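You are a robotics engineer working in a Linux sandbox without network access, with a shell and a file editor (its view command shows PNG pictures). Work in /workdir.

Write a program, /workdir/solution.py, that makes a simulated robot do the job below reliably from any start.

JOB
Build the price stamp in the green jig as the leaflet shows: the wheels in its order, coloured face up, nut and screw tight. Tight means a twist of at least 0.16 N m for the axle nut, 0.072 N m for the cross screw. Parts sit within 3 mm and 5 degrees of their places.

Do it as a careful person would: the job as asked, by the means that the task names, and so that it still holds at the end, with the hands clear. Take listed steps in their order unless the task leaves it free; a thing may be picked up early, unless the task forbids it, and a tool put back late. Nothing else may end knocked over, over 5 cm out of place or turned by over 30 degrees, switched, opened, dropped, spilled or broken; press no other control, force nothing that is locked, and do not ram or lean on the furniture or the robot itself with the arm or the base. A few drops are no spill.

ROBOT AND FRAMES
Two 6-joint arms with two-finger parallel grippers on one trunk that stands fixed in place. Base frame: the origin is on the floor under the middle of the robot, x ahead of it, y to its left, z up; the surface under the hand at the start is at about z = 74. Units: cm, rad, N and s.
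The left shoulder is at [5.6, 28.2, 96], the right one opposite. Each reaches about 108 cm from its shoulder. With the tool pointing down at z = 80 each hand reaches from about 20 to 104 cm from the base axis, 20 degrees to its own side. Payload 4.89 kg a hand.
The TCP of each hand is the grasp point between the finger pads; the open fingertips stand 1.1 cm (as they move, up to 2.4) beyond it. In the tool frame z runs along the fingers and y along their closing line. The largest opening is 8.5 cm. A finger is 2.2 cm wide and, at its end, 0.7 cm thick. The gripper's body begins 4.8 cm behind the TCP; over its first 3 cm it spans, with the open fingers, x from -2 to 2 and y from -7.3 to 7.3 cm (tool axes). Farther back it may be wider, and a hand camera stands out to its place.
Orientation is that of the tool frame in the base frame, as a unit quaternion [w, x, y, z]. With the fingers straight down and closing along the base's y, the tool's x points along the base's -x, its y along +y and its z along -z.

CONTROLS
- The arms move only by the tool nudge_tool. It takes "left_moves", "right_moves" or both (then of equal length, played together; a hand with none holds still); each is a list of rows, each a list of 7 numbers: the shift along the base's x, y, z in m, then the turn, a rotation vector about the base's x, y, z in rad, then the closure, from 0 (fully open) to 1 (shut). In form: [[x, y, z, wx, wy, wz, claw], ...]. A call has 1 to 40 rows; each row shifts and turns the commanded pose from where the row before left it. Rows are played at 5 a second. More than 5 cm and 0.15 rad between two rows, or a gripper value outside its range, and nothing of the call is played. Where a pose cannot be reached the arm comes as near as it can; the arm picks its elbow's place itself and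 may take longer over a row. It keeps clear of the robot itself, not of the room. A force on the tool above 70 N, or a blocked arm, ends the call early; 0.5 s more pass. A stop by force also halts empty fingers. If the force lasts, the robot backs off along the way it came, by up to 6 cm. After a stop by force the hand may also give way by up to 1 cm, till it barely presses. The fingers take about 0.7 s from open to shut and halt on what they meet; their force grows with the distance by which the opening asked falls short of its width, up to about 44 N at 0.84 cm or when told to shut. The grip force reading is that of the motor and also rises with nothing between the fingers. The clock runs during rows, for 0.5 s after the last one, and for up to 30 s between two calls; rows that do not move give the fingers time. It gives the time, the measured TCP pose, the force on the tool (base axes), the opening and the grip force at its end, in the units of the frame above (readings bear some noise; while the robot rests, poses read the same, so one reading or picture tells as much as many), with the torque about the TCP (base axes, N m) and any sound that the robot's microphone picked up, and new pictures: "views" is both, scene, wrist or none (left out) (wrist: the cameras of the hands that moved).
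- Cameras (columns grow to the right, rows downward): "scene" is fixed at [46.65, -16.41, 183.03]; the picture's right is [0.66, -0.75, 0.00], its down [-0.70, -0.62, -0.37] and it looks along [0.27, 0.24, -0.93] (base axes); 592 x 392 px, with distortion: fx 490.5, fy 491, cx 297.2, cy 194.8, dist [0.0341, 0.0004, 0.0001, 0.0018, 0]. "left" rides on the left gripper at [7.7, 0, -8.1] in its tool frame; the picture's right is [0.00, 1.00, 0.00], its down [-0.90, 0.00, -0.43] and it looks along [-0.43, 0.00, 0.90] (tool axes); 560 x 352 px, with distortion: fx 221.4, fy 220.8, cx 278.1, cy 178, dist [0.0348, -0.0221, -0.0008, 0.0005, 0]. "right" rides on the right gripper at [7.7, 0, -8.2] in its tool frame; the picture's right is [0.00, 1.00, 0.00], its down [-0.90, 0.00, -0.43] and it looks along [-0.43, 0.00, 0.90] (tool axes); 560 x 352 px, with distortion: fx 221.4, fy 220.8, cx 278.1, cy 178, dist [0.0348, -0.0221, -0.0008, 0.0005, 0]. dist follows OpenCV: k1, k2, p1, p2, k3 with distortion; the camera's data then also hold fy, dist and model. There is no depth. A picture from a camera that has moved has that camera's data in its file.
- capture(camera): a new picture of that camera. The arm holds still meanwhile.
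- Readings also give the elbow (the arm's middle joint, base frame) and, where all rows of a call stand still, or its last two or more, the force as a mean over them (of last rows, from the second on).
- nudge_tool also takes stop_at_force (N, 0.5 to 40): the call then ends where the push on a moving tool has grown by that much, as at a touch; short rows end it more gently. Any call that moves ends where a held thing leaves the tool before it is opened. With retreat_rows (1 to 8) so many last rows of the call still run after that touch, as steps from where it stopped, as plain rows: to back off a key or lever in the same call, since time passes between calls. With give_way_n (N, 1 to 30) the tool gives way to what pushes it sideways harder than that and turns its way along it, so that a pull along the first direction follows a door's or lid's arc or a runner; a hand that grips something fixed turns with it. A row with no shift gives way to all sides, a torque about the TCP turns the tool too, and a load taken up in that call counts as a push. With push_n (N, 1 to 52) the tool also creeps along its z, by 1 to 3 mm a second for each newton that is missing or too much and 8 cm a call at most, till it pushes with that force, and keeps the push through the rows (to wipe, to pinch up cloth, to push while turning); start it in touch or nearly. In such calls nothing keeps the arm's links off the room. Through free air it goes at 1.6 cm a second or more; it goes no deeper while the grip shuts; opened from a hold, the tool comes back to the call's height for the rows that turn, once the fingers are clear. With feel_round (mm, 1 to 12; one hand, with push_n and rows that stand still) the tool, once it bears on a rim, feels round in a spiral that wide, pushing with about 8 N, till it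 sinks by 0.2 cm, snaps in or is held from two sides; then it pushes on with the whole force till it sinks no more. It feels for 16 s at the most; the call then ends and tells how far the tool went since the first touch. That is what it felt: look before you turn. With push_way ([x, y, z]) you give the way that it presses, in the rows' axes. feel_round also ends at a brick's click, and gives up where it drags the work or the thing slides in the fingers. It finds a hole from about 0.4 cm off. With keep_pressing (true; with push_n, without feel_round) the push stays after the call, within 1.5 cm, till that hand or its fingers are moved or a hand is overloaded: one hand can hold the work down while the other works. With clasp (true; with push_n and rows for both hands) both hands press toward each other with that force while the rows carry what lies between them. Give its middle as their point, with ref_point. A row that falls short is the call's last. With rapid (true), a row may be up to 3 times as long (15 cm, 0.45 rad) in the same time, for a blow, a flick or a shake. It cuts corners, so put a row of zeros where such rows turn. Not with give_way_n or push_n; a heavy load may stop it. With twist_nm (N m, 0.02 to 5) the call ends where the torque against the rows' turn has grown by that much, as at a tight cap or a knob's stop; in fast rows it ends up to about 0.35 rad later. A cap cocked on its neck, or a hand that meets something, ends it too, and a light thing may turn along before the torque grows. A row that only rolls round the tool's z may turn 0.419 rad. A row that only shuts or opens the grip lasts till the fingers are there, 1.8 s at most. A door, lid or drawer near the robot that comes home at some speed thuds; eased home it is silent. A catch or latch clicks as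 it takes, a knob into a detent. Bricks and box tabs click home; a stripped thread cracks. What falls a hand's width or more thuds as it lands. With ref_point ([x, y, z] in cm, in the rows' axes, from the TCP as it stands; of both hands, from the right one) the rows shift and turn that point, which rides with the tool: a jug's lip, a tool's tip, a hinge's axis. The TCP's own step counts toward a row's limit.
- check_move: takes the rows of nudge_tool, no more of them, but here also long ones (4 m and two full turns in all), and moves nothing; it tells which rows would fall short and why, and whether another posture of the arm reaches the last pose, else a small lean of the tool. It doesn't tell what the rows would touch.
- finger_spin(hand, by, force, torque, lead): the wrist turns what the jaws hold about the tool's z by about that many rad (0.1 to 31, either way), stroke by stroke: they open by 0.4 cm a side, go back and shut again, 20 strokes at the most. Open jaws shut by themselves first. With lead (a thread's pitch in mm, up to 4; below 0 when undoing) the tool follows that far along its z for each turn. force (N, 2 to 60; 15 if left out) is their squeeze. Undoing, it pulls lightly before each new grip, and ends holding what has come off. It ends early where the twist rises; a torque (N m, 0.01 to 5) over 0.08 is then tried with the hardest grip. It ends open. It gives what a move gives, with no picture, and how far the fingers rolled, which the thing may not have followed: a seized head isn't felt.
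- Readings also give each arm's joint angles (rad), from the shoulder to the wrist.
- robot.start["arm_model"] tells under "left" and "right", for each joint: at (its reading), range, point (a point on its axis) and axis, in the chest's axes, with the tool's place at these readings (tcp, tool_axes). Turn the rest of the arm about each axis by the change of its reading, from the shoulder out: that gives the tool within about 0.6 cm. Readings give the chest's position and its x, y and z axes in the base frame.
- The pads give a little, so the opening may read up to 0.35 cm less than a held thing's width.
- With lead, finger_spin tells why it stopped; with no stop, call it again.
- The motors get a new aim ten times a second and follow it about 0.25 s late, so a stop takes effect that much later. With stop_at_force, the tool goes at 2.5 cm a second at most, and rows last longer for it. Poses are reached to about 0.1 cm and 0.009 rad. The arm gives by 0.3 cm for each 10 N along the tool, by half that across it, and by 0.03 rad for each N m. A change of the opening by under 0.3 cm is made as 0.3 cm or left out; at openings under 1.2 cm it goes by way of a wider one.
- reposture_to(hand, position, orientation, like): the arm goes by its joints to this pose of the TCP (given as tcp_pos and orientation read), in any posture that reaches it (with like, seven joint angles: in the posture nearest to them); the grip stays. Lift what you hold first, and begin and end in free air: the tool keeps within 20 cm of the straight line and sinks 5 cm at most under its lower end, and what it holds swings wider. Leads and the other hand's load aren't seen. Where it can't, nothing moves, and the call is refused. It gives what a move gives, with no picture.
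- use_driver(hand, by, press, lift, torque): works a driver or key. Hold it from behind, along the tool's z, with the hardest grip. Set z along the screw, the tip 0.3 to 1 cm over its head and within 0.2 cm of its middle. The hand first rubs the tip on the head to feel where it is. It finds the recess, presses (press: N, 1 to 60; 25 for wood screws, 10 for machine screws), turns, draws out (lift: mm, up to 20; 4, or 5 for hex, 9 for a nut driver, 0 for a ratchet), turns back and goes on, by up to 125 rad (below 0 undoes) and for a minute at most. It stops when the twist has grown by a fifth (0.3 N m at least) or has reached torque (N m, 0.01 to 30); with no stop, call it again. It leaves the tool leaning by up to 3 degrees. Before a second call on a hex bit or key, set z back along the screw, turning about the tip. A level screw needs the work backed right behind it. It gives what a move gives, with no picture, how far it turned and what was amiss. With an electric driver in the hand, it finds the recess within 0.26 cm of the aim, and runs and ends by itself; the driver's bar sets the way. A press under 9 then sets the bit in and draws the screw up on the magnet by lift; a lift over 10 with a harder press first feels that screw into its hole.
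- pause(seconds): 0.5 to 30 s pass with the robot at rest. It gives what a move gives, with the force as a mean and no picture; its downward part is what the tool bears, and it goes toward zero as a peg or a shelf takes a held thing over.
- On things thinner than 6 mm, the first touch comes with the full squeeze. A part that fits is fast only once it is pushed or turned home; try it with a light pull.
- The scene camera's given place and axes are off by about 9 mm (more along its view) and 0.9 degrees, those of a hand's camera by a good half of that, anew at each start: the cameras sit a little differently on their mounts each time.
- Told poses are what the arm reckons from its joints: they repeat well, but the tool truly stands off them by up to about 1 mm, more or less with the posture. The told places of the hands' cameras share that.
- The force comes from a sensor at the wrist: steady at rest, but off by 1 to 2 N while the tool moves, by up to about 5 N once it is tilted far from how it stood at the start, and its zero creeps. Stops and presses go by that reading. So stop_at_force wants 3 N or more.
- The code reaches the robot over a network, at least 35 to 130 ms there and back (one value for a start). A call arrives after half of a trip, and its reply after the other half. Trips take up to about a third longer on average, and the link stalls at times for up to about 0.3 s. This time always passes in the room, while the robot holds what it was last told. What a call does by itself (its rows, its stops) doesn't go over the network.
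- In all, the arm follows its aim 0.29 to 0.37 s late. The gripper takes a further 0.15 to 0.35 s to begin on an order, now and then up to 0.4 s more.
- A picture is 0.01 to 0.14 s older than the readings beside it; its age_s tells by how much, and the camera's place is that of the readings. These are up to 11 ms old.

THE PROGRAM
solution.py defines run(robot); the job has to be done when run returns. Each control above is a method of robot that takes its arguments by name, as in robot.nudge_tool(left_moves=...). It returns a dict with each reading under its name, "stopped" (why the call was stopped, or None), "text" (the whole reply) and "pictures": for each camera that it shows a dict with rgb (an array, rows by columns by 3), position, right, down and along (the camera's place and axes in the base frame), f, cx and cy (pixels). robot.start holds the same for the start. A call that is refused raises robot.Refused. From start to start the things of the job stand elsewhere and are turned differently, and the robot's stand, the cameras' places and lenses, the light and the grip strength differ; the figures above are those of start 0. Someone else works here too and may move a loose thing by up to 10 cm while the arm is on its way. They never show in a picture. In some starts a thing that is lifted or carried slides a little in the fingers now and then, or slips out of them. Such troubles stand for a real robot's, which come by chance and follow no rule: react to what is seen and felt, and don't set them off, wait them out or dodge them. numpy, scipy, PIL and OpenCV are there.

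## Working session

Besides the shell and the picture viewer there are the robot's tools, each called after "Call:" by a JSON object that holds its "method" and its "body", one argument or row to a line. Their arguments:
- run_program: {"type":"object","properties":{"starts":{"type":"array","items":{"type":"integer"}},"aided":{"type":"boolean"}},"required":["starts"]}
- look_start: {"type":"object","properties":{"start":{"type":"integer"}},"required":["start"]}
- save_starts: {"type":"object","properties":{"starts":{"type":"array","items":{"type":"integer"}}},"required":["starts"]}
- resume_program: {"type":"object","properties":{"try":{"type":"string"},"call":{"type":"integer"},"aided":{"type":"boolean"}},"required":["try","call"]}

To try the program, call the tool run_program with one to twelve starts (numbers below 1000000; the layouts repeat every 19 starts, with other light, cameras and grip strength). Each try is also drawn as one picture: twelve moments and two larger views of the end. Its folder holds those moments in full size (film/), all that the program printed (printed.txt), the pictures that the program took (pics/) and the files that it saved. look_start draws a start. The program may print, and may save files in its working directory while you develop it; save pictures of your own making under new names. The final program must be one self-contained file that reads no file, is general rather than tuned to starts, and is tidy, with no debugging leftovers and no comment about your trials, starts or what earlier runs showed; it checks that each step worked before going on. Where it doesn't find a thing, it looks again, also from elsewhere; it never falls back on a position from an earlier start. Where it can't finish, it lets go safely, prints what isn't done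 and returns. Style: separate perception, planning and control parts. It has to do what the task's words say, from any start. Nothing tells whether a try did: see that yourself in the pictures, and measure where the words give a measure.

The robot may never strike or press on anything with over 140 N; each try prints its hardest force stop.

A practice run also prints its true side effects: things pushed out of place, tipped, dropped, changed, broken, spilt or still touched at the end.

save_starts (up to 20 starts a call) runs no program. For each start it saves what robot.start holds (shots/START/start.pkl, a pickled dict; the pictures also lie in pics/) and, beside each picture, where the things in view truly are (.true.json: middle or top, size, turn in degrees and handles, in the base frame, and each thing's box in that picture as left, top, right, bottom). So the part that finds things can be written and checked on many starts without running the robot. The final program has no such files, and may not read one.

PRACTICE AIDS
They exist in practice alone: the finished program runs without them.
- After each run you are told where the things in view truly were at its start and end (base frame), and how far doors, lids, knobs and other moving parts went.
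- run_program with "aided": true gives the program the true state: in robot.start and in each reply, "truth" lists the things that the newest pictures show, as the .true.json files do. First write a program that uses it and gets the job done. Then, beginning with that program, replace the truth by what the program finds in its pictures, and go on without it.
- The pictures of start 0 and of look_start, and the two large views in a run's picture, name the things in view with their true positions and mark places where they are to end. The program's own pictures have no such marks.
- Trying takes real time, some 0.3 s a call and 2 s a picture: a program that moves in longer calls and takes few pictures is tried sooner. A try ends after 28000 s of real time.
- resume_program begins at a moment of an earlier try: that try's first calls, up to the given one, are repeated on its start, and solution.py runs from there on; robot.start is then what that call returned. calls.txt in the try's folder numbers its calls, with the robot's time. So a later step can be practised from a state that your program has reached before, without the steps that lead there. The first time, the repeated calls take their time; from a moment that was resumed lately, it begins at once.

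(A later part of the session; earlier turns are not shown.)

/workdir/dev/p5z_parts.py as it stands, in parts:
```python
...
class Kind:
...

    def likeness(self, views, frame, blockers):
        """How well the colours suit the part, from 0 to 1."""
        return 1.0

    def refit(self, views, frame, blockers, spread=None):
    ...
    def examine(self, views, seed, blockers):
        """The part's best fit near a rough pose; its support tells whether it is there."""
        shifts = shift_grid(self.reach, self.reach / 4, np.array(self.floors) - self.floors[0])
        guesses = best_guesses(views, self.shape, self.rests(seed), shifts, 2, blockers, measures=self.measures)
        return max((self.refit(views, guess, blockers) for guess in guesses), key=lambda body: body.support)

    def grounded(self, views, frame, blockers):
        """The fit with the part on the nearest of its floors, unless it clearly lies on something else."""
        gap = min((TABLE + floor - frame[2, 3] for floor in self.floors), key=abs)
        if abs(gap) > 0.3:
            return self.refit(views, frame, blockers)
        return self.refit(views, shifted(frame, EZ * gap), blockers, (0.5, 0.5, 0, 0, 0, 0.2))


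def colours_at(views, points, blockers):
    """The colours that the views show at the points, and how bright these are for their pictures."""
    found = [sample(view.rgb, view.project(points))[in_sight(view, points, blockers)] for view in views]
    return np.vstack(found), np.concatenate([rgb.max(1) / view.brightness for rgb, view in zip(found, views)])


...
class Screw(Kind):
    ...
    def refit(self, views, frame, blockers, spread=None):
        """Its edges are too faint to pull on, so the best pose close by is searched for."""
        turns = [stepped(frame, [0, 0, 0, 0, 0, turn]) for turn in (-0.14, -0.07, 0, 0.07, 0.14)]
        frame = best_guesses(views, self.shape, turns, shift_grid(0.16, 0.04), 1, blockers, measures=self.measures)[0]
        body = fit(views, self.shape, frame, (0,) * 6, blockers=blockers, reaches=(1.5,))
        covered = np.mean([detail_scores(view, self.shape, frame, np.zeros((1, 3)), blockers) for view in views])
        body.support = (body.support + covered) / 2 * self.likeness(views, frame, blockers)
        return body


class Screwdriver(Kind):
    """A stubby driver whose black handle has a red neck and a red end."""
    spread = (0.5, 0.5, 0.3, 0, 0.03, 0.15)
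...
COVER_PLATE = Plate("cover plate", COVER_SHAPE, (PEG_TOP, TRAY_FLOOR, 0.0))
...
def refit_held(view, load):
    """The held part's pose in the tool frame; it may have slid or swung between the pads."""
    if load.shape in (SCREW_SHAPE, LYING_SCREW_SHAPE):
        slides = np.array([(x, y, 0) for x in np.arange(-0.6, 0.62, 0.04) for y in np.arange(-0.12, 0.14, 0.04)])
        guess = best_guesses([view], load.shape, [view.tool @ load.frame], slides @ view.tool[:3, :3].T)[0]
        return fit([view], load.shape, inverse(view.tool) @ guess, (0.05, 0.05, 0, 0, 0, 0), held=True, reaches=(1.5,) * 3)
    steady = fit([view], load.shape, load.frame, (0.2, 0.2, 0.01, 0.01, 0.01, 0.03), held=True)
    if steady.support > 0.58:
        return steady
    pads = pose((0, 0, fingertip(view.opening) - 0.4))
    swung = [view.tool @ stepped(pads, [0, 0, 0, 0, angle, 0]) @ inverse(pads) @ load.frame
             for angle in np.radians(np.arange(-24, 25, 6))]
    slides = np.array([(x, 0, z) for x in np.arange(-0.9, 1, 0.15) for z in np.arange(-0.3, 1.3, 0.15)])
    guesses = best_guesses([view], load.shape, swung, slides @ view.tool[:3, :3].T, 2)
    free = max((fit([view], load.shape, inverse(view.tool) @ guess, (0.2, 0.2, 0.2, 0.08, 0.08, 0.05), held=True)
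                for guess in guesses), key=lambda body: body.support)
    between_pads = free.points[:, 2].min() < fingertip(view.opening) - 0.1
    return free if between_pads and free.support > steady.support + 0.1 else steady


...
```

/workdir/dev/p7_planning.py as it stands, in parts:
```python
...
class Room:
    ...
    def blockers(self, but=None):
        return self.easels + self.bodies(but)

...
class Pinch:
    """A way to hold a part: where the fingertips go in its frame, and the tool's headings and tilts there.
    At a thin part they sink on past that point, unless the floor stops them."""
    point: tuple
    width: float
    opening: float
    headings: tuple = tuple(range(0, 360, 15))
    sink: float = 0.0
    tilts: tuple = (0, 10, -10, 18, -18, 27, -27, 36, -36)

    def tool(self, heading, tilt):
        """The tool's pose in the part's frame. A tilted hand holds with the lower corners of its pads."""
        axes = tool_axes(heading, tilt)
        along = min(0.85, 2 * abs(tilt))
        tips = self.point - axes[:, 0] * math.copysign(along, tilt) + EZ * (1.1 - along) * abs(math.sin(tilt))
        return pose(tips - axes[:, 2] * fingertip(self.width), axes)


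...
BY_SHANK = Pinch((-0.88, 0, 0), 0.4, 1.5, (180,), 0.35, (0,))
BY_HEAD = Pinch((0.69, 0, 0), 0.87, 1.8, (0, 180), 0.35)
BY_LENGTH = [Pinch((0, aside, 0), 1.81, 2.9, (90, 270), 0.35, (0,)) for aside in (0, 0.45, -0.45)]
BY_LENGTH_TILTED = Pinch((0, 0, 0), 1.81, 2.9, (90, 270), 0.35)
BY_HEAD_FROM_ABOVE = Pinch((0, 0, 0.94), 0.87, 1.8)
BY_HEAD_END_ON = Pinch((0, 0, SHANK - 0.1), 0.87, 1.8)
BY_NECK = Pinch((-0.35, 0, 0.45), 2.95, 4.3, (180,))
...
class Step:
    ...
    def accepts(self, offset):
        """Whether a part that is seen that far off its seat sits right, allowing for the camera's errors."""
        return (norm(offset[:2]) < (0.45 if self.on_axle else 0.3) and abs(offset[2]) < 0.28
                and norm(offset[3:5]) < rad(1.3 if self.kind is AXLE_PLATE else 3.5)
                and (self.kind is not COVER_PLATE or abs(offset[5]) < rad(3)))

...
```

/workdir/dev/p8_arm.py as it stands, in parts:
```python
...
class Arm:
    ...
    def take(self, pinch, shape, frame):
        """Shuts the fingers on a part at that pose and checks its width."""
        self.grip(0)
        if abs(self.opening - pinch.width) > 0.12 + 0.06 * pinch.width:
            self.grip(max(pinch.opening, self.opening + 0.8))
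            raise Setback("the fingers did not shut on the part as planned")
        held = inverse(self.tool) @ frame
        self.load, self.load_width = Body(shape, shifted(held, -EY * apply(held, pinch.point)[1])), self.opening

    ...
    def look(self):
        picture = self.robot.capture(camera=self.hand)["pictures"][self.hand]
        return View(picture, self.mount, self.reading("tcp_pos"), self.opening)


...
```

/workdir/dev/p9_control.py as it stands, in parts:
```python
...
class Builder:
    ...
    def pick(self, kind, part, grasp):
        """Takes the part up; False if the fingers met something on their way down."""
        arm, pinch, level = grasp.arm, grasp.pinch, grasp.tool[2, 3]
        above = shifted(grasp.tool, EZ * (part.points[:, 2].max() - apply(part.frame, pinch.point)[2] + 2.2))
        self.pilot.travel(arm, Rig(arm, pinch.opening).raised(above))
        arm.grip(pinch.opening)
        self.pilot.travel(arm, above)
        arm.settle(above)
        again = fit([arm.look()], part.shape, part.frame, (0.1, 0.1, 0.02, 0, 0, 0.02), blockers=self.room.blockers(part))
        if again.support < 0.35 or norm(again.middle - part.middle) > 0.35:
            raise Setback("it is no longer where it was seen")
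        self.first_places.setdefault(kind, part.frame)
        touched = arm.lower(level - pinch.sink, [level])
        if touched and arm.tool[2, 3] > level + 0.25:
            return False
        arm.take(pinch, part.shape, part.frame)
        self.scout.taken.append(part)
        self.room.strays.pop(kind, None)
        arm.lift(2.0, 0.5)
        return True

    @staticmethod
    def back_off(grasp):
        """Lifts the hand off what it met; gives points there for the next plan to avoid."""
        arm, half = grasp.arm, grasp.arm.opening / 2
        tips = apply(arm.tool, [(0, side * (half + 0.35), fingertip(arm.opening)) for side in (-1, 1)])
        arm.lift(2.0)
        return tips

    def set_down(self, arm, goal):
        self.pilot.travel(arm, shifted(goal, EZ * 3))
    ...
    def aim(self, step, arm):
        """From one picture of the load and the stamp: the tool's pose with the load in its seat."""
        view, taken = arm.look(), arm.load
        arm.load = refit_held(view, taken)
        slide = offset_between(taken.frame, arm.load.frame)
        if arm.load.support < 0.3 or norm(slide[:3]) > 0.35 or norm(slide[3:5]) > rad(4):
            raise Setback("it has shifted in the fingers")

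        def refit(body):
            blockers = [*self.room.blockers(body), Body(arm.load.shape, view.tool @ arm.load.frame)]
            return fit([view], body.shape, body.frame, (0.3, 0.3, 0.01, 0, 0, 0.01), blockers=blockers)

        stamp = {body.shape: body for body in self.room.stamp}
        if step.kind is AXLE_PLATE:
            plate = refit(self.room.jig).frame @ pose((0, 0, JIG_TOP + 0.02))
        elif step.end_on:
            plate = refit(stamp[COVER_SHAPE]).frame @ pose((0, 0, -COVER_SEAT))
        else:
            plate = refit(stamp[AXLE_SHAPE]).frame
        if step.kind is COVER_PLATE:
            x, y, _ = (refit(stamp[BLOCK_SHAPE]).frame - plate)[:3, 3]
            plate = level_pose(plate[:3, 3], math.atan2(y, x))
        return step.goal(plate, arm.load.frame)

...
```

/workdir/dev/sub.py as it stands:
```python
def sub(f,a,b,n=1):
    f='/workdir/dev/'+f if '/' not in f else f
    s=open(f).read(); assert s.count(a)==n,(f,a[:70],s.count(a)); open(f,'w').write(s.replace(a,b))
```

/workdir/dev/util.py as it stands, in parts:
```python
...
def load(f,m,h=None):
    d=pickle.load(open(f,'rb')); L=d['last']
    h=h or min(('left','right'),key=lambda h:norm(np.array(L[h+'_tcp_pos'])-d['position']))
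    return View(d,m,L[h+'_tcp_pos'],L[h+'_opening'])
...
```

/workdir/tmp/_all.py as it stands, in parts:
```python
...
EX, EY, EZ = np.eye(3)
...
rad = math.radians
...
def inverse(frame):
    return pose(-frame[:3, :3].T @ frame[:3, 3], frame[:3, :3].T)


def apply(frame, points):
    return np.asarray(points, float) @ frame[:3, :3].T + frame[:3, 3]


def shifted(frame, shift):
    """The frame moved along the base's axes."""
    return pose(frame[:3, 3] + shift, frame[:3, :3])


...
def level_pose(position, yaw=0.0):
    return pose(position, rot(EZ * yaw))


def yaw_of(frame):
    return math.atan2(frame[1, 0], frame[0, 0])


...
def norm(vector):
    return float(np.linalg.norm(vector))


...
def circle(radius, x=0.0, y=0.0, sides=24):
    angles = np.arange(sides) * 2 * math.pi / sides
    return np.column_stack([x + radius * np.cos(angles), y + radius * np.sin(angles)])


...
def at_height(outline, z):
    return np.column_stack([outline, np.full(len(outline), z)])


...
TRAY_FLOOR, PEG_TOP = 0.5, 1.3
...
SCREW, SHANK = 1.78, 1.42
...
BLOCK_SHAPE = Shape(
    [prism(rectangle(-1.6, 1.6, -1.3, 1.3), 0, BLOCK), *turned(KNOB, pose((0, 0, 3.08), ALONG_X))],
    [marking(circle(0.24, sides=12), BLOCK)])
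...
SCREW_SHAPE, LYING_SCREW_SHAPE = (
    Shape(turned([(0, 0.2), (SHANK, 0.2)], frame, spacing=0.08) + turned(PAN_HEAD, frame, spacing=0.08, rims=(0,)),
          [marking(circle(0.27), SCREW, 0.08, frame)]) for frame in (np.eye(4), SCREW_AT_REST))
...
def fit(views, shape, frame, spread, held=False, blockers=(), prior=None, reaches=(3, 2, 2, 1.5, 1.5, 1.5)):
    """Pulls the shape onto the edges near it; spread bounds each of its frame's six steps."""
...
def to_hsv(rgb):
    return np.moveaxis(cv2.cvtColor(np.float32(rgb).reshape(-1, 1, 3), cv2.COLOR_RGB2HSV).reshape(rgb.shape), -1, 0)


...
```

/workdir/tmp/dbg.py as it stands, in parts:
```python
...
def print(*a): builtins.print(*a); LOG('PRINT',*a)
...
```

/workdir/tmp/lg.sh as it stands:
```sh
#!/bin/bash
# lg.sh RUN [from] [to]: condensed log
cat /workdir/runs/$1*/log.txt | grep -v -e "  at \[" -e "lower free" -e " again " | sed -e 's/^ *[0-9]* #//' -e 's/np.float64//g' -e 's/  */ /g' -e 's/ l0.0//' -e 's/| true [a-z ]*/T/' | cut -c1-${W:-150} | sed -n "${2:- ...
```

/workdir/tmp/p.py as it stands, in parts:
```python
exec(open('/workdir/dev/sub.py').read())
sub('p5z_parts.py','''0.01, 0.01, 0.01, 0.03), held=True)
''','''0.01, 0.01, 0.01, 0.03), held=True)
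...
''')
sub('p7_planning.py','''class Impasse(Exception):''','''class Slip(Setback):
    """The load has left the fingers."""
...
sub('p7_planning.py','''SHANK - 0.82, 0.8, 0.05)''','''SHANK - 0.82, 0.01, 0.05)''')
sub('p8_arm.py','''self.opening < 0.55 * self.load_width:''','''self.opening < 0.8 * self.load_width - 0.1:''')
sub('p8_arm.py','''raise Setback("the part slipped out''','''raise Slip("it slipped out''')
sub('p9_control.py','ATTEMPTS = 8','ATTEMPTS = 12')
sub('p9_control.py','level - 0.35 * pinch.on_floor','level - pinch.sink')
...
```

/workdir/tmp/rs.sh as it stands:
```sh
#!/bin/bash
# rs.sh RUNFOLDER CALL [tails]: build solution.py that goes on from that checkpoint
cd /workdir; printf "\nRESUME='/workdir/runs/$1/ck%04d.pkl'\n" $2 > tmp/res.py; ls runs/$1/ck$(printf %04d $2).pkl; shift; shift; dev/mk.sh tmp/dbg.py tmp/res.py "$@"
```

View /workdir/tmp/a.png

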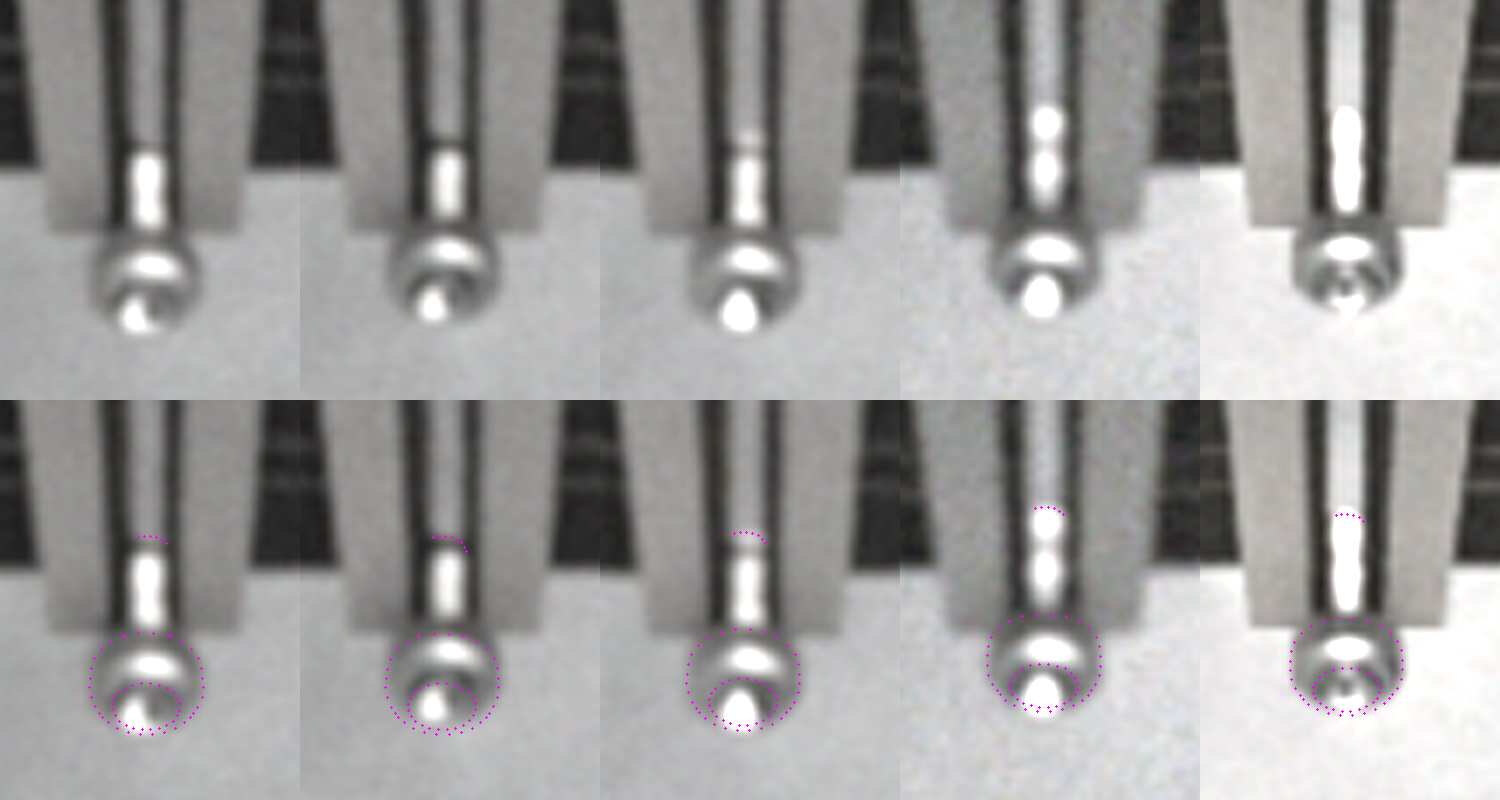

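```bash
cd /workdir; cat > tmp/t63.py <<'E'
import re,glob,os
for run in sorted(glob.glob('/workdir/runs/0[23][1689]_start*')):
    if not os.path.exists(run+'/log.txt'): continue
    t=open(run+'/log.txt').read()
    if 'STEP cross screw' not in t: continue
    t=t.split('STEP cross screw')[1].split('STEP screwdriver')[0]
    held=re.findall(r'held (\d+) \[(.*?)\] \[.*?\] s(\S+)',t)
    if len(held)<2: continue
    tail=t[t.rfind('goal ['):]
    ov=re.findall(r'over last (\S+)',tail)
    print(os.path.basename(run),held[-2],held[-1][1:],ov, re.findall(r'shut left (\S+)',t))
E
python3 tmp/t63.py
```

```text
026_start2 ('737', '0.08 0.04 0.  ', '0.66') (' 0.11  0.11 -0.  ', '0.67') ['0.52', '0.51', '0.02'] ['0.88']
028_start39 ('727', ' 0.08 -0.02 -0.  ', '0.71') ('-0.03  0.   -0.  ', '0.47') ['0.48', '0.48', '0.45', '0.48', '0.49', '0.48', '-0.04'] ['0.9']
028_start41 ('690', ' 0.16  0.04 -0.  ', '0.65') (' 0.09 -0.01 -0.  ', '0.61') ['0.46', '0.46', '0.47', '0.45', '-0.04', '-0.04', '1.14'] ['0.88']
028_start42 ('680', '0.2  0.04 0.  ', '0.67') (' 0.12  0.03 -0.  ', '0.60') ['1.00', '1.00', '0.58', '0.61', '0.58', '0.61', '0.62', '0.13'] ['0.89']
028_start44 ('625', ' 0.16 -0.   -0.  ', '0.54') (' 0.06 -0.01 -0.  ', '0.49') ['0.48', '0.03'] ['0.86']
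028_start45 ('583', '0.11 0.03 0.  ', '0.59') ('-0.02 -0.02  0.  ', '0.55') ['0.42', '0.42', '0.43', '0.41', '-0.08'] ['0.88']
029_start41 ('693', '0.08 0.02 0.  ', '0.75') ('0.11 0.11 0.  ', '0.71') ['-0.01'] ['0.88']
029_start43 ('705', '0.05 0.03 0.  ', '0.64') (' 0.09 -0.06 -0.  ', '0.60') ['0.01'] ['0.88']
029_start46 ('646', '0.1  0.01 0.  ', '0.63') ('-0.    0.07 -0.  ', '0.71') ['-0.08'] ['0.89']
029_start48 ('593', ' 0.23  0.03 -0.  ', '0.62') ('0.14 0.06 0.  ', '0.81') ['0.62', '0.62', '0.12'] ['0.88']
029_start49 ('704', ' 0.06  0.01 -0.  ', '0.73') (' 0.14 -0.08  0.  ', '0.63') ['0.89', '0.89', '0.47', '0.49', '0.49', '0.49', '-0.04'] ['0.88']
029_start50 ('727', ' 0.22  0.03 -0.  ', '0.65') (' 0.06  0.01 -0.  ', '0.62') ['0.55', '0.54', '0.54', '0.53', '0.53', '0.04'] ['0.87']
029_start51 ('648', '-0.04  0.04  0.  ', '0.70') (' 0.2  -0.04  0.  ', '0.42') ['0.48', '0.50', '0.48', '0.49', '-0.02'] ['0.87']
031_start40 ('811', '0.19 0.04 0.  ', '0.61') ('0.18 0.1  0.  ', '0.80') ['0.99', '0.98', '0.07'] ['0.88']
031_start52 ('641', ' 0.12  0.07 -0.  ', '0.58') ('0.05 0.1  0.  ', '0.74') ['-0.12'] ['0.88']
031_start53 ('639', '-0.03  0.04 -0.  ', '0.73') ('0.01 0.05 0.  ', '0.84') ['-0.08'] ['0.93', '0.87']
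031_start54 ('680', ' 0.06 -0.01 -0.  ', '0.77') (' 0.02  0.08 -0.  ', '0.48') ['0.02'] ['0.88']
031_start55 ('697', ' 0.09  0.03 -0.  ', '0.56') ('0.08 0.07 0.  ', '0.60') ['0.56', '0.57', '0.06'] ['0.9']
031_start56 ('619', ' 0.28  0.04 -0.  ', '0.62') (' 0.25  0.07 -0.  ', '0.51') ['0.62', '0.60', '0.10'] ['0.88']
036_start58 ('831', ' 0.21  0.03 -0.  ', '0.71') (' 0.06  0.03 -0.  ', '0.78') ['0.62', '0.59', '0.61', '0.62', '0.62', '0.64', '0.62', '0.60', '0.11'] ['0.89']
036_start60 ('670', ' 0.06  0.02 -0.  ', '0.64') ('0.04 0.02 0.  ', '0.78') ['-0.01'] ['0.88']
036_start61 ('785', '-0.02  0.04 -0.  ', '0.75') (' 0.14 -0.01  0.  ', '0.59') ['-0.07'] ['0.88']
036_start62 ('597', '0.02 0.   0.  ', '0.75') ('-0.02  0.05 -0.  ', '0.72') ['-0.08'] ['0.88']
036_start63 ('835', ' 0.19  0.05 -0.  ', '0.46') (' 0.29 -0.02  0.  ', '0.55') ['0.62', '0.64', '0.63', '0.63', '0.10'] ['0.0', '0.0', '0.88']
036_start64 ('670', '-0.07 -0.02  0.  ', '0.58') ('0.22 0.   0.  ', '0.80') ['0.56', '0.56', '0.54', '0.56', '0.05'] ['0.88', '0.88']
036_start65 ('718', '0.22 0.03 0.  ', '0.60') (' 0.07  0.05 -0.  ', '0.67') ['0.56', '0.55', '0.57', '0.53', '0.04'] ['0.88']
036_start66 ('694', ' 0.14  0.02 -0.  ', '0.64') (' 0.1   0.08 -0.  ', '0.73') ['0.54', '0.52', '0.01'] ['0.89']
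036_start67 ('634', '0.13 0.01 0.  ', '0.79') (' 0.01  0.08 -0.  ', '0.77') ['0.96', '0.94', '0.03'] ['0.87']
036_start68 ('722', ' 0.04  0.03 -0.  ', '0.59') ('0.07 0.08 0.  ', '0.76') ['0.51', '0.52', '0.01'] ['0.87']
```

```bash
cd /workdir; cat > tmp/t63.py <<'E'
import re,glob,os,numpy as np
np.set_printoptions(precision=2,suppress=True)
R=[]
for run in sorted(glob.glob('/workdir/runs/0[23][1689]_start*')):
    if not os.path.exists(run+'/log.txt'): continue
    t=open(run+'/log.txt').read()
    if 'STEP cross screw' not in t: continue
    t=t.split('STEP cross screw')[1].split('STEP screwdriver')[0]
    held=re.findall(r'held (\d+) \[(.*?)\] \[.*?\] s(\S+)',t)
    if len(held)<2: continue
    tail=t[t.rfind('goal ['):]
    g=np.array(re.search(r'goal \[(.*?)\]',tail).group(1).split(),float)
    ps=[np.array(x.split(),float) for x in re.findall(r'lower \w+ \[(.*?)\]',tail)]
    ps=[p for p in ps if p[2]-g[2]<0.3]
    h=np.array(held[-1][1].split(),float); d=(ps[0]-g)[:2]; st=np.array(re.findall(r'stamp \[(.*?)\]',t)[-1].split(),float)
    print(os.path.basename(run),'held(base)',h[:2]*(-1,1),'stamp',st[:2],'found at',d,len(re.findall('lower ',tail)))
    R.append([*(h[:2]*(-1,1)),*d])
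R=np.array(R); print(R.mean(0),R.std(0),np.corrcoef(R.T))
E
python3 tmp/t63.py
```

```text
Traceback (most recent call last):
  File "/workdir/tmp/t63.py", line 15, in <module>
    h=np.array(held[-1][1].split(),float); d=(ps[0]-g)[:2]; st=np.array(re.findall(r'stamp \[(.*?)\]',t)[-1].split(),float)
                                                                        ~~~~~~~~~~~~~~~~~~~~~~~~~~~~~~~~^^^^
IndexError: list index out of range
```

```bash
cd /workdir; sed -i "s/re.findall(r'stamp \\\\\[(.\*?)\\\\\]',t)\[-1\]/(['0 0 0']+re.findall(r'stamp \\\\[(.*?)\\\\]',t))[-1]/" tmp/t63.py; python3 tmp/t63.py
```

```text
026_start2 held(base) [-0.11  0.11] stamp [0. 0.] found at [-0.05  0.04] 3
028_start39 held(base) [0.03 0.  ] stamp [0. 0.] found at [-0.09 -0.06] 7
028_start41 held(base) [-0.09 -0.01] stamp [0. 0.] found at [-0.01 -0.02] 7
028_start42 held(base) [-0.12  0.03] stamp [0. 0.] found at [-0.13  0.  ] 8
028_start44 held(base) [-0.06 -0.01] stamp [0. 0.] found at [ 0.01 -0.06] 2
028_start45 held(base) [ 0.02 -0.02] stamp [0. 0.] found at [-0.03  0.  ] 5
029_start41 held(base) [-0.11  0.11] stamp [-0.18  0.17] found at [0.05 0.01] 1
029_start43 held(base) [-0.09 -0.06] stamp [-0.14  0.09] found at [-0.07 -0.04] 1
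029_start46 held(base) [0.   0.07] stamp [-0.13  0.07] found at [0.01 0.  ] 1
029_start48 held(base) [-0.14  0.06] stamp [-0.11  0.07] found at [-0.12  0.01] 3
029_start49 held(base) [-0.14 -0.08] stamp [-0.08 -0.03] found at [-0.18 -0.05] 7
029_start50 held(base) [-0.06  0.01] stamp [0.07 0.03] found at [-0.07  0.03] 6
029_start51 held(base) [-0.2  -0.04] stamp [-0.17  0.1 ] found at [-0.07 -0.02] 5
031_start40 held(base) [-0.18  0.1 ] stamp [-0.01  0.02] found at [-0.05 -0.07] 3
031_start52 held(base) [-0.05  0.1 ] stamp [-0.05  0.19] found at [0.03 0.01] 1
031_start53 held(base) [-0.01  0.05] stamp [0.02 0.07] found at [-0.01 -0.05] 1
031_start54 held(base) [-0.02  0.08] stamp [-0.1   0.11] found at [-0.07 -0.02] 1
031_start55 held(base) [-0.08  0.07] stamp [-0.12  0.1 ] found at [-0.06  0.02] 3
031_start56 held(base) [-0.25  0.07] stamp [-0.16  0.  ] found at [-0.14 -0.02] 3
036_start58 held(base) [-0.06  0.03] stamp [-0.18  0.05] found at [-0.14 -0.03] 9
036_start60 held(base) [-0.04  0.02] stamp [-0.14  0.07] found at [ 0.03 -0.07] 1
036_start61 held(base) [-0.14 -0.01] stamp [-0.06  0.13] found at [-0.03 -0.01] 1
036_start62 held(base) [0.02 0.05] stamp [-0.13  0.14] found at [ 0.03 -0.03] 1
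036_start63 held(base) [-0.29 -0.02] stamp [-0.14 -0.07] found at [-0.11 -0.08] 5
036_start64 held(base) [-0.22  0.  ] stamp [-0.08  0.13] found at [-0.08 -0.1 ] 5
036_start65 held(base) [-0.07  0.05] stamp [-0.01  0.15] found at [ 0.03 -0.03] 5
036_start66 held(base) [-0.1   0.08] stamp [-0.11  0.05] found at [-0.09  0.05] 3
036_start67 held(base) [-0.01  0.08] stamp [-0.12 -0.01] found at [-0.08 -0.07] 3
036_start68 held(base) [-0.07  0.08] stamp [-0.08  0.08] found at [0.   0.01] 3
[-0.09  0.03 -0.05 -0.02] [0.08 0.05 0.06 0.04] [[1.   0.16 0.44 0.17]
 [0.16 1.   0.32 0.4 ]
 [0.44 0.32 1.   0.09]
 [0.17 0.4  0.09 1.  ]]
```

```bash
cd /workdir; cat > tmp/t64.py <<'E'
import re,glob,os,numpy as np
for run in sorted(glob.glob('/workdir/runs/0[23][1689]_start*')):
    if not os.path.exists(run+'/log.txt'): continue
    T=open(run+'/log.txt').read()
    if 'STEP cover' not in T: continue
    t=T.split('STEP cover')[1].split('STEP axle nut')[0]
    g=re.findall(r'seat \[.*?\] y(\S+)',t); c=re.findall(r'check \[.*?\] y(\S+) .*?s(\S+) \[.*true cover plate \[.*?\] y(\S+) l(\S+)',t)
    pl=re.findall(r'check \[.*?\] y(\S+)',T.split('STEP axle plate')[1].split('STEP handle')[0])
    h=re.findall(r'held \d+ \[.*?\] \[(.*?)\] s(\S+)',t)
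    scr=T.split('STEP cross screw')[-1].split('STEP screwdriver')[0]; scr=scr[scr.rfind('goal ['):]
    print(os.path.basename(run),'plate',pl[-1:],'goal',g,'held',h[-1][0].split()[2],h[-1][1],'check',c,'pecks',len(re.findall('lower touch',t[t.rfind('goal ['):])),'screw',len(re.findall('lower touch',scr)))
E
python3 tmp/t64.py
```

```text
021_start0 plate ['-89.7'] goal ['-89.3'] held 0.26 0.91 check [('-89.0', '0.82', '-89.0', '2')] pecks 1 screw 1
021_start2 plate ['-89.9'] goal ['-89.3'] held -0.11 0.92 check [('-88.5', '0.70', '-89.0', '2')] pecks 1 screw 1
028_start39 plate ['-90.4'] goal ['-90.0'] held 0.51 0.88 check [('-89.3', '0.70', '-90.0', '2')] pecks 1 screw 7
028_start41 plate ['-89.6'] goal ['-89.6'] held 0.15 0.90 check [('-89.0', '0.89', '-89.0', '2')] pecks 1 screw 7
028_start42 plate ['-89.7'] goal ['-89.3'] held 0.06 0.92 check [('-88.7', '0.82', '-89.0', '2')] pecks 1 screw 8
028_start44 plate ['-90.3'] goal ['-89.8'] held 0.32 0.87 check [('-89.3', '0.77', '-90.0', '2')] pecks 1 screw 2
028_start45 plate ['-90.2'] goal ['-89.5'] held -0.4 0.88 check [('-88.8', '0.76', '-89.0', '2')] pecks 1 screw 5
029_start41 plate ['-90.0'] goal ['-90.0'] held 0.11 0.90 check [('-90.1', '0.91', '-90.0', '2')] pecks 1 screw 1
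029_start43 plate ['-89.9'] goal ['-89.6'] held 0.27 0.90 check [('-88.9', '0.79', '-89.0', '2')] pecks 1 screw 1
029_start46 plate ['-89.6'] goal ['-90.0'] held 0.25 0.93 check [('-89.6', '0.82', '-90.0', '2')] pecks 1 screw 0
029_start48 plate ['-89.9'] goal ['-89.4'] held 0.19 0.78 check [('-89.5', '0.85', '-90.0', '2')] pecks 1 screw 3
029_start49 plate ['-89.3'] goal ['-89.5'] held -0.17 0.93 check [('-89.5', '0.88', '-90.0', '2')] pecks 1 screw 7
029_start50 plate ['-90.4'] goal ['-89.6'] held 0.08 0.93 check [('-88.9', '0.79', '-89.0', '0')] pecks 1 screw 6
029_start51 plate ['-89.9'] goal ['-90.5'] held -0.55 0.94 check [('-90.0', '0.85', '-90.0', '2')] pecks 1 screw 5
031_start40 plate ['-90.1'] goal ['-90.2'] held 0.54 0.88 check [('-90.3', '0.86', '-90.0', '2')] pecks 11 screw 3
031_start47 plate ['-90.1'] goal ['-90.4'] held 0.46 0.86 check [('-89.6', '0.75', '-90.0', '0')] pecks 5 screw 0
031_start52 plate ['-90.6'] goal ['-90.1'] held 0.03 0.88 check [('-89.6', '0.69', '-90.0', '2')] pecks 1 screw 1
031_start53 plate ['-90.3'] goal ['-90.5'] held 0.36 0.81 check [('-90.3', '0.80', '-91.0', '2')] pecks 1 screw 1
031_start54 plate ['-89.7'] goal ['-89.7'] held 0.25 0.94 check [('-90.0', '0.88', '-90.0', '0')] pecks 1 screw 1
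031_start55 plate ['-90.1'] goal ['-89.7'] held 0.19 0.89 check [('-89.3', '0.71', '-90.0', '0')] pecks 1 screw 3
031_start56 plate ['-89.5'] goal ['-89.4'] held -0.78 0.70 check [('-89.7', '0.76', '-90.0', '0')] pecks 1 screw 3
031_start57 plate ['-90.0'] goal ['-89.4'] held 0.02 0.88 check [('-89.3', '0.88', '-90.0', '2')] pecks 1 screw 0
036_start58 plate ['-89.5'] goal ['-90.5'] held -0.05 0.97 check [('-90.2', '0.89', '-90.0', '0')] pecks 1 screw 9
036_start59 plate ['-89.9'] goal ['-93.1'] held 0.15 0.84 check [('-92.4', '0.62', '-93.0', '2')] pecks 5 screw 0
036_start60 plate ['-89.9'] goal ['-89.4'] held 0. 0.85 check [('-89.1', '0.87', '-89.0', '2')] pecks 1 screw 1
036_start61 plate ['-89.7'] goal ['-88.9'] held -0.01 0.68 check [('-88.5', '0.65', '-89.0', '2')] pecks 1 screw 1
036_start62 plate ['-89.8'] goal ['-90.0'] held -0.01 0.90 check [('-89.3', '0.85', '-89.0', '2')] pecks 1 screw 1
036_start63 plate ['-90.2'] goal ['-89.9'] held 0.02 0.83 check [('-89.3', '0.74', '-90.0', '0')] pecks 5 screw 5
036_start64 plate ['-90.2'] goal ['-89.6'] held -0.14 0.84 check [('-88.8', '0.78', '-90.0', '2')] pecks 1 screw 5
036_start65 plate ['-89.6'] goal ['-90.6'] held 0.07 0.93 check [('-90.1', '0.76', '-90.0', '2')] pecks 1 screw 5
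036_start66 plate ['-90.1'] goal ['-90.5'] held 0.01 0.89 check [('-90.0', '0.77', '-90.0', '2')] pecks 1 screw 3
036_start67 plate ['-89.7'] goal ['-89.0'] held -0.06 0.84 check [('-88.8', '0.76', '-89.0', '0')] pecks 1 screw 3
036_start68 plate ['-89.4'] goal ['-89.1'] held 0.14 0.80 check [('-88.5', '0.79', '-89.0', '2')] pecks 1 screw 3
```

```bash
cd /workdir; mkdir -p tmp/bak1; cp dev/p*.py tmp/bak1/; cat > tmp/ed.py <<'E'
exec(open('/workdir/dev/sub.py').read())
P='p5z_parts.py'
sub(P,'''    def likeness(self, views, frame, blockers):
        """How well the colours suit the part, from 0 to 1."""
        return 1.0
''','''    def floors_at(self, views, seed, blockers):
        """The heights over the table on which the part may rest there."""
        return self.floors

    def likeness(self, views, frame, blockers):
        """How well the colours suit the part, from 0 to 1."""
        return 1.0
''')
sub(P,'np.array(self.floors) - self.floors[0])','np.array(self.floors_at(views, seed, blockers)) - self.floors[0])')
sub(P,'''        return self.refit(views, shifted(frame, EZ * gap), blockers, (0.5, 0.5, 0, 0, 0, 0.2))
''','''        return self.refit(views, shifted(frame, EZ * gap), blockers, (0.5, 0.5, 0, 0, 0, 0.2))

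    def still_at(self, view, part, blockers):
        """Whether a later view shows the part where it was found."""
        again = fit([view], part.shape, part.frame, (0.1, 0.1, 0.02, 0, 0, 0.02), blockers=blockers)
        return again.support > 0.35 and norm(again.middle - part.middle) < 0.35
''')
sub(P,'''    @staticmethod
    def glint(view, frame):''','''    def floors_at(self, views, seed, blockers):
        """It is too small to tell its height by, but a tray's floor is greener than the table."""
        rgb, _ = colours_at(views, apply(seed, at_height(circle(1.4), 0)), blockers)
        pale = np.log(rgb[to_hsv(rgb)[1] < 0.25] + 5) if len(rgb) else rgb
        if len(pale) < 8:
            return self.floors
        return (TRAY_FLOOR,) if np.median(pale @ (-0.5, 1, -0.5)) > 0.025 else (0.0,)

    @staticmethod
    def glint(view, frame):''')
sub(P,'''        body.support = (body.support + covered) / 2 * self.likeness(views, frame, blockers)
        return body
''','''        body.support = (body.support + covered) / 2 * self.likeness(views, frame, blockers)
        return body

    def still_at(self, view, part, blockers):
        return super().still_at(view, part, blockers) or self.refit([view], part.frame, blockers).support > 0.35
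''')
sub(P,'''        return fit([view], load.shape, inverse(view.tool) @ guess, (0.05, 0.05, 0, 0, 0, 0), held=True, reaches=(1.5,) * 3)
''','''        seen = fit([view], load.shape, inverse(view.tool) @ guess, (0.05, 0.05, 0, 0, 0, 0), held=True, reaches=(1.5,) * 3)
        if load.shape is LYING_SCREW_SHAPE:
            # With its head toward the camera, this picture is no surer than those before the pick.
            seen.frame = (seen.frame + load.frame) / 2
        return seen
''')
P='p9_control.py'
sub(P,'''        again = fit([arm.look()], part.shape, part.frame, (0.1, 0.1, 0.02, 0, 0, 0.02), blockers=self.room.blockers(part))
        if again.support < 0.35 or norm(again.middle - part.middle) > 0.35:
''','''        if not kind.still_at(arm.look(), part, self.room.blockers(part)):
''')
sub(P,'''        if step.kind is COVER_PLATE:
            x, y, _ = (refit(stamp[BLOCK_SHAPE]).frame - plate)[:3, 3]
            plate = level_pose(plate[:3, 3], math.atan2(y, x))
''','''        if step.kind is COVER_PLATE:
            plate = level_pose(plate[:3, 3], yaw_of(self.room.jig.frame))
''')
P='p7_planning.py'
sub(P,'abs(offset[5]) < rad(3))','abs(offset[5]) < rad(2.4))')
sub(P,'BY_HEAD_END_ON = Pinch((0, 0, SHANK - 0.1)','BY_HEAD_END_ON = Pinch((0, 0, SHANK - 0.2)')
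sub(P,'''    At a thin part they sink on past that point, unless the floor stops them."""''','''    At a thin part they sink on past that point, unless the floor stops them. A part that may twist
    between them is still held at its narrowest."""''')
sub(P,'''    tilts: tuple = (0, 10, -10, 18, -18, 27, -27, 36, -36)
''','''    tilts: tuple = (0, 10, -10, 18, -18, 27, -27, 36, -36)
    narrowest: float = None

    def holds_at(self, opening):
        least = self.narrowest or self.width
        return 0.94 * least - 0.12 < opening < 1.06 * self.width + 0.12
''')
sub(P,'''BY_HEAD = Pinch((0.69, 0, 0), 0.87, 1.8, (0, 180), 0.35)
BY_LENGTH = [Pinch((0, aside, 0), 1.81, 2.9, (90, 270), 0.35, (0,)) for aside in (0, 0.45, -0.45)]
BY_LENGTH_TILTED = Pinch((0, 0, 0), 1.81, 2.9, (90, 270), 0.35)''','''BY_HEAD = Pinch((0.69, 0, 0), 0.87, 1.8, (0, 180), 0.35, narrowest=0.4)
BY_LENGTH = [Pinch((0, aside, 0), 1.81, 2.9, (90, 270), 0.35, (0,), 0.4) for aside in (0, 0.45, -0.45)]
BY_LENGTH_TILTED = Pinch((0, 0, 0), 1.81, 2.9, (90, 270), 0.35, narrowest=0.4)''')
sub('p8_arm.py','if abs(self.opening - pinch.width) > 0.12 + 0.06 * pinch.width:','if not pinch.holds_at(self.opening):')
E
python3 tmp/ed.py; tmp/rs.sh 036_start59 618
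```

```text
runs/036_start59/ck0618.pkl
```

Call:
{"method": "resume_program", "body": {
  "try": "036_start59",
  "call": 618,
  "aided": true
}}

```text
start 59: the program ran to its end; ended at 2199 s after 436 calls; force stops 0; side effects: none; picture: runs/037_start59/film.png
truly, at the start (base frame, cm): axle plate middle [65.0, -15.8, 78.7], turned -78.0 degrees; handle block middle [75.6, 14.8, 76.9], turned -148.0 degrees; cover plate middle [58.8, -16.8, 75.5], turned -78.0 degrees; type wheel middle [62.5, 33.2, 74.9], turned 91.0 degrees; spacer middle [76.4, 44.2, 75.5], turned -90.0 degrees; type wheel middle [44.2, 24.1, 74.4], turned 119.0 degrees; spacer middle [76.4, 38.4, 75.5], turned -90.0 degrees; type wheel middle [51.8, 14.4, 74.4], turned -161.0 degrees; spacer middle [76.4, 32.6, 75.5], turned -90.0 degrees; type wheel middle [60.3, 16.1, 74.4], turned -137.0 degrees; spacer middle [76.4, 26.8, 75.5], turned -90.0 degrees; type wheel middle [81.8, 56.7, 74.4], turned -13.0 degrees; axle nut middle [60.9, 1.8, 74.7], turned 110.0 degrees; cross screw middle [93.0, -16.5, 74.4], turned -12.0 degrees; stubby screwdriver middle [61.1, -28.1, 76.1], turned -78.0 degrees; frame tray middle [66.5, -21.8, 75.1], turned -78.0 degrees
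truly, at the end (base frame, cm): axle plate middle [69.8, 11.2, 79.2], turned -90.0 degrees; handle block middle [69.8, 6.0, 78.5], turned -90.0 degrees; cover plate middle [69.6, 11.2, 81.8], turned -95.0 degrees; type wheel middle [69.8, 13.5, 75.8], turned 66.0 degrees; type wheel middle [69.8, 13.5, 78.4], turned 33.0 degrees; type wheel middle [69.8, 13.5, 77.1], turned 48.0 degrees; type wheel middle [69.8, 13.5, 79.7], turned 144.0 degrees; type wheel middle [69.8, 13.5, 81.0], turned -172.0 degrees; axle nut middle [69.8, 13.5, 82.7], turned 131.0 degrees; cross screw middle [54.5, 9.6, 74.9], turned -75.0 degrees; stubby screwdriver middle [61.1, -28.1, 76.1], turned -78.0 degrees; letter s block middle [62.0, -47.9, 75.7], turned -94.0 degrees; frame tray middle [66.5, -21.8, 75.1], turned -78.0 degrees; letter y block middle [62.0, -53.3, 75.7], turned -90.0 degrees; type wheel tray middle [68.8, 35.5, 74.8], turned -90.0 degrees; letter t block middle [68.8, -47.9, 75.7], turned -86.0 degrees
cross screw: it would not go in; trying again
Stopped no cross screw was found
```

```bash
cd /workdir; W=170 tmp/lg.sh 037_start59 | grep -v -e "stamp \[" -e " spin " | cut -c1-150 | awk '!/lower touch/ || c++%6==0' | head -80
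```

```text
618 STEP cross screw 
645 survey (93, (0, 0)) [620, 622, 624, 626, 628, 630, 635, 637, 639, 641, 643, 645]
645 leads cross screw 12 [([93.0, -17.0], np.float32(0.62)), ([59.0, -27.0], np.float32(0.14)), ([62.0, -32.0], np.float32(0.13)), ([63.0, -26.0], np.
650 seen cross screw [ 93.1 -16.67 74. ] y169.0 s0.75 [648, 650] T[93.0, -16.5, 74.4] y-12.0 l79
650 grasp right [ 93.07 -16.82 76.63] h79 t18 w 1.81 STAGE leeway 9.00 0 0.1s
658 lower touch [ 93.11 -16.81 76.6 ] over last -0.03 op 2.88
659 shut right 0.44 gf 33.0
660 lay at [54.64 7.45 77.06] h30 t18 0.8s
673 seen cross screw [55.35 7.01 74. ] y120.0 s0.65 [670, 673] T[55.3, 7.2, 74.3] y-113.0 l80
673 grasp right [55.79 6.25 76.41] h-60 t0 w 0.4 direct leeway 4.89 0 0.1s
684 shut right 0.4 gf 31.4
687 held 687 [ 0.08 0.01 -0. ] [-0. 0. 0.] s0.78
696 shut left 0.88 gf 35.6
704 held 704 [-0.13 0.04 0. ] [-0. -0. 0.] s0.55
704 goal [69.36 9.21 84.81] h-3 t0 seat [69.49 9.24 81.13] y87.5
725 lower touch [69.32 9.21 85.09] over last 0.28 op 0.88
757 lower touch [69.35 9.11 85.1 ] over last 0.29 op 0.88
789 lower touch [69.28 9.22 85.09] over last 0.28 op 0.88
814 held 814 [-0.01 0.03 0. ] [-0. -0. -0.] s0.60
814 goal [69.42 9.09 84.81] h-3 t0 seat [69.56 9.15 81.13] y87.0
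822 lower touch [69.42 8.88 85.52] over last 0.71 op 0.88
856 lower touch [69.28 9.02 85.11] over last 0.30 op 0.88
890 lower touch [69.35 9.02 85.07] over last 0.26 op 0.88
921 lower touch [69.29 9. 85.09] over last 0.28 op 0.88
931 PRINT cross screw: it would not go in; trying again
931 lay at [54.73 9.39 77.68] h30 t0 0.7s
944 seen cross screw [55. 9.48 74. ] y-180.0 s0.38 [941, 944] T[54.5, 9.6, 74.9] y-75.0 l0
944 leads cross screw 1 [([55.0, 10.0], np.float32(0.59)), ([51.0, 29.0], np.float32(0.0)), ([54.0, 14.0], np.float32(0.0))] 2s
950 seen cross screw [54.57 9.4 74. ] y-45.0 s0.39 [947, 950] T[54.5, 9.6, 74.9] y-75.0 l0
977 survey (93, (0, 0)) [952, 954, 956, 958, 960, 962, 967, 969, 971, 973, 975, 977]
977 leads cross screw 12 [([55.0, 10.0], np.float32(0.5)), ([62.0, -32.0], np.float32(0.17)), ([62.0, -26.0], np.float32(0.11)), ([59.0, -26.0], np.fl
984 seen cross screw [55.07 9.34 74. ] y142.0 s0.43 [981, 984] T[54.5, 9.6, 74.9] y-75.0 l0
984 leads cross screw 1 [([55.0, 10.0], np.float32(0.39)), ([55.0, 15.0], np.float32(0.01))] 2s
990 seen cross screw [55.03 9.62 74. ] y-139.0 s0.42 [987, 990] T[54.5, 9.6, 74.9] y-75.0 l0
1015 survey (99, (-7, 6)) [992, 994, 996, 998, 1000, 1002, 1005, 1007, 1009, 1011, 1013, 1015]
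1015 leads cross screw 12 [([55.0, 10.0], np.float32(0.36)), ([62.0, -32.0], np.float32(0.24)), ([62.0, -26.0], np.float32(0.08)), ([78.0, -31.0], np.
1022 seen cross screw [54.65 9.4 74. ] y-22.0 s0.29 [1019, 1022] T[54.5, 9.6, 74.9] y-75.0 l0
1022 leads cross screw 1 [([55.0, 10.0], np.float32(0.55)), ([54.0, 15.0], np.float32(0.01))] 2s
1028 seen cross screw [54.79 9.59 74. ] y-60.0 s0.42 [1025, 1028] T[54.5, 9.6, 74.9] y-75.0 l0
1053 survey (91, (5, -6)) [1030, 1032, 1034, 1036, 1038, 1040, 1043, 1045, 1047, 1049, 1051, 1053]
1053 leads cross screw 12 [([55.0, 10.0], np.float32(0.21)), ([62.0, -32.0], np.float32(0.18)), ([76.0, -49.0], np.float32(0.17)), ([69.0, -47.0], np.
1053 PRINT Stopped no cross screw was found
```

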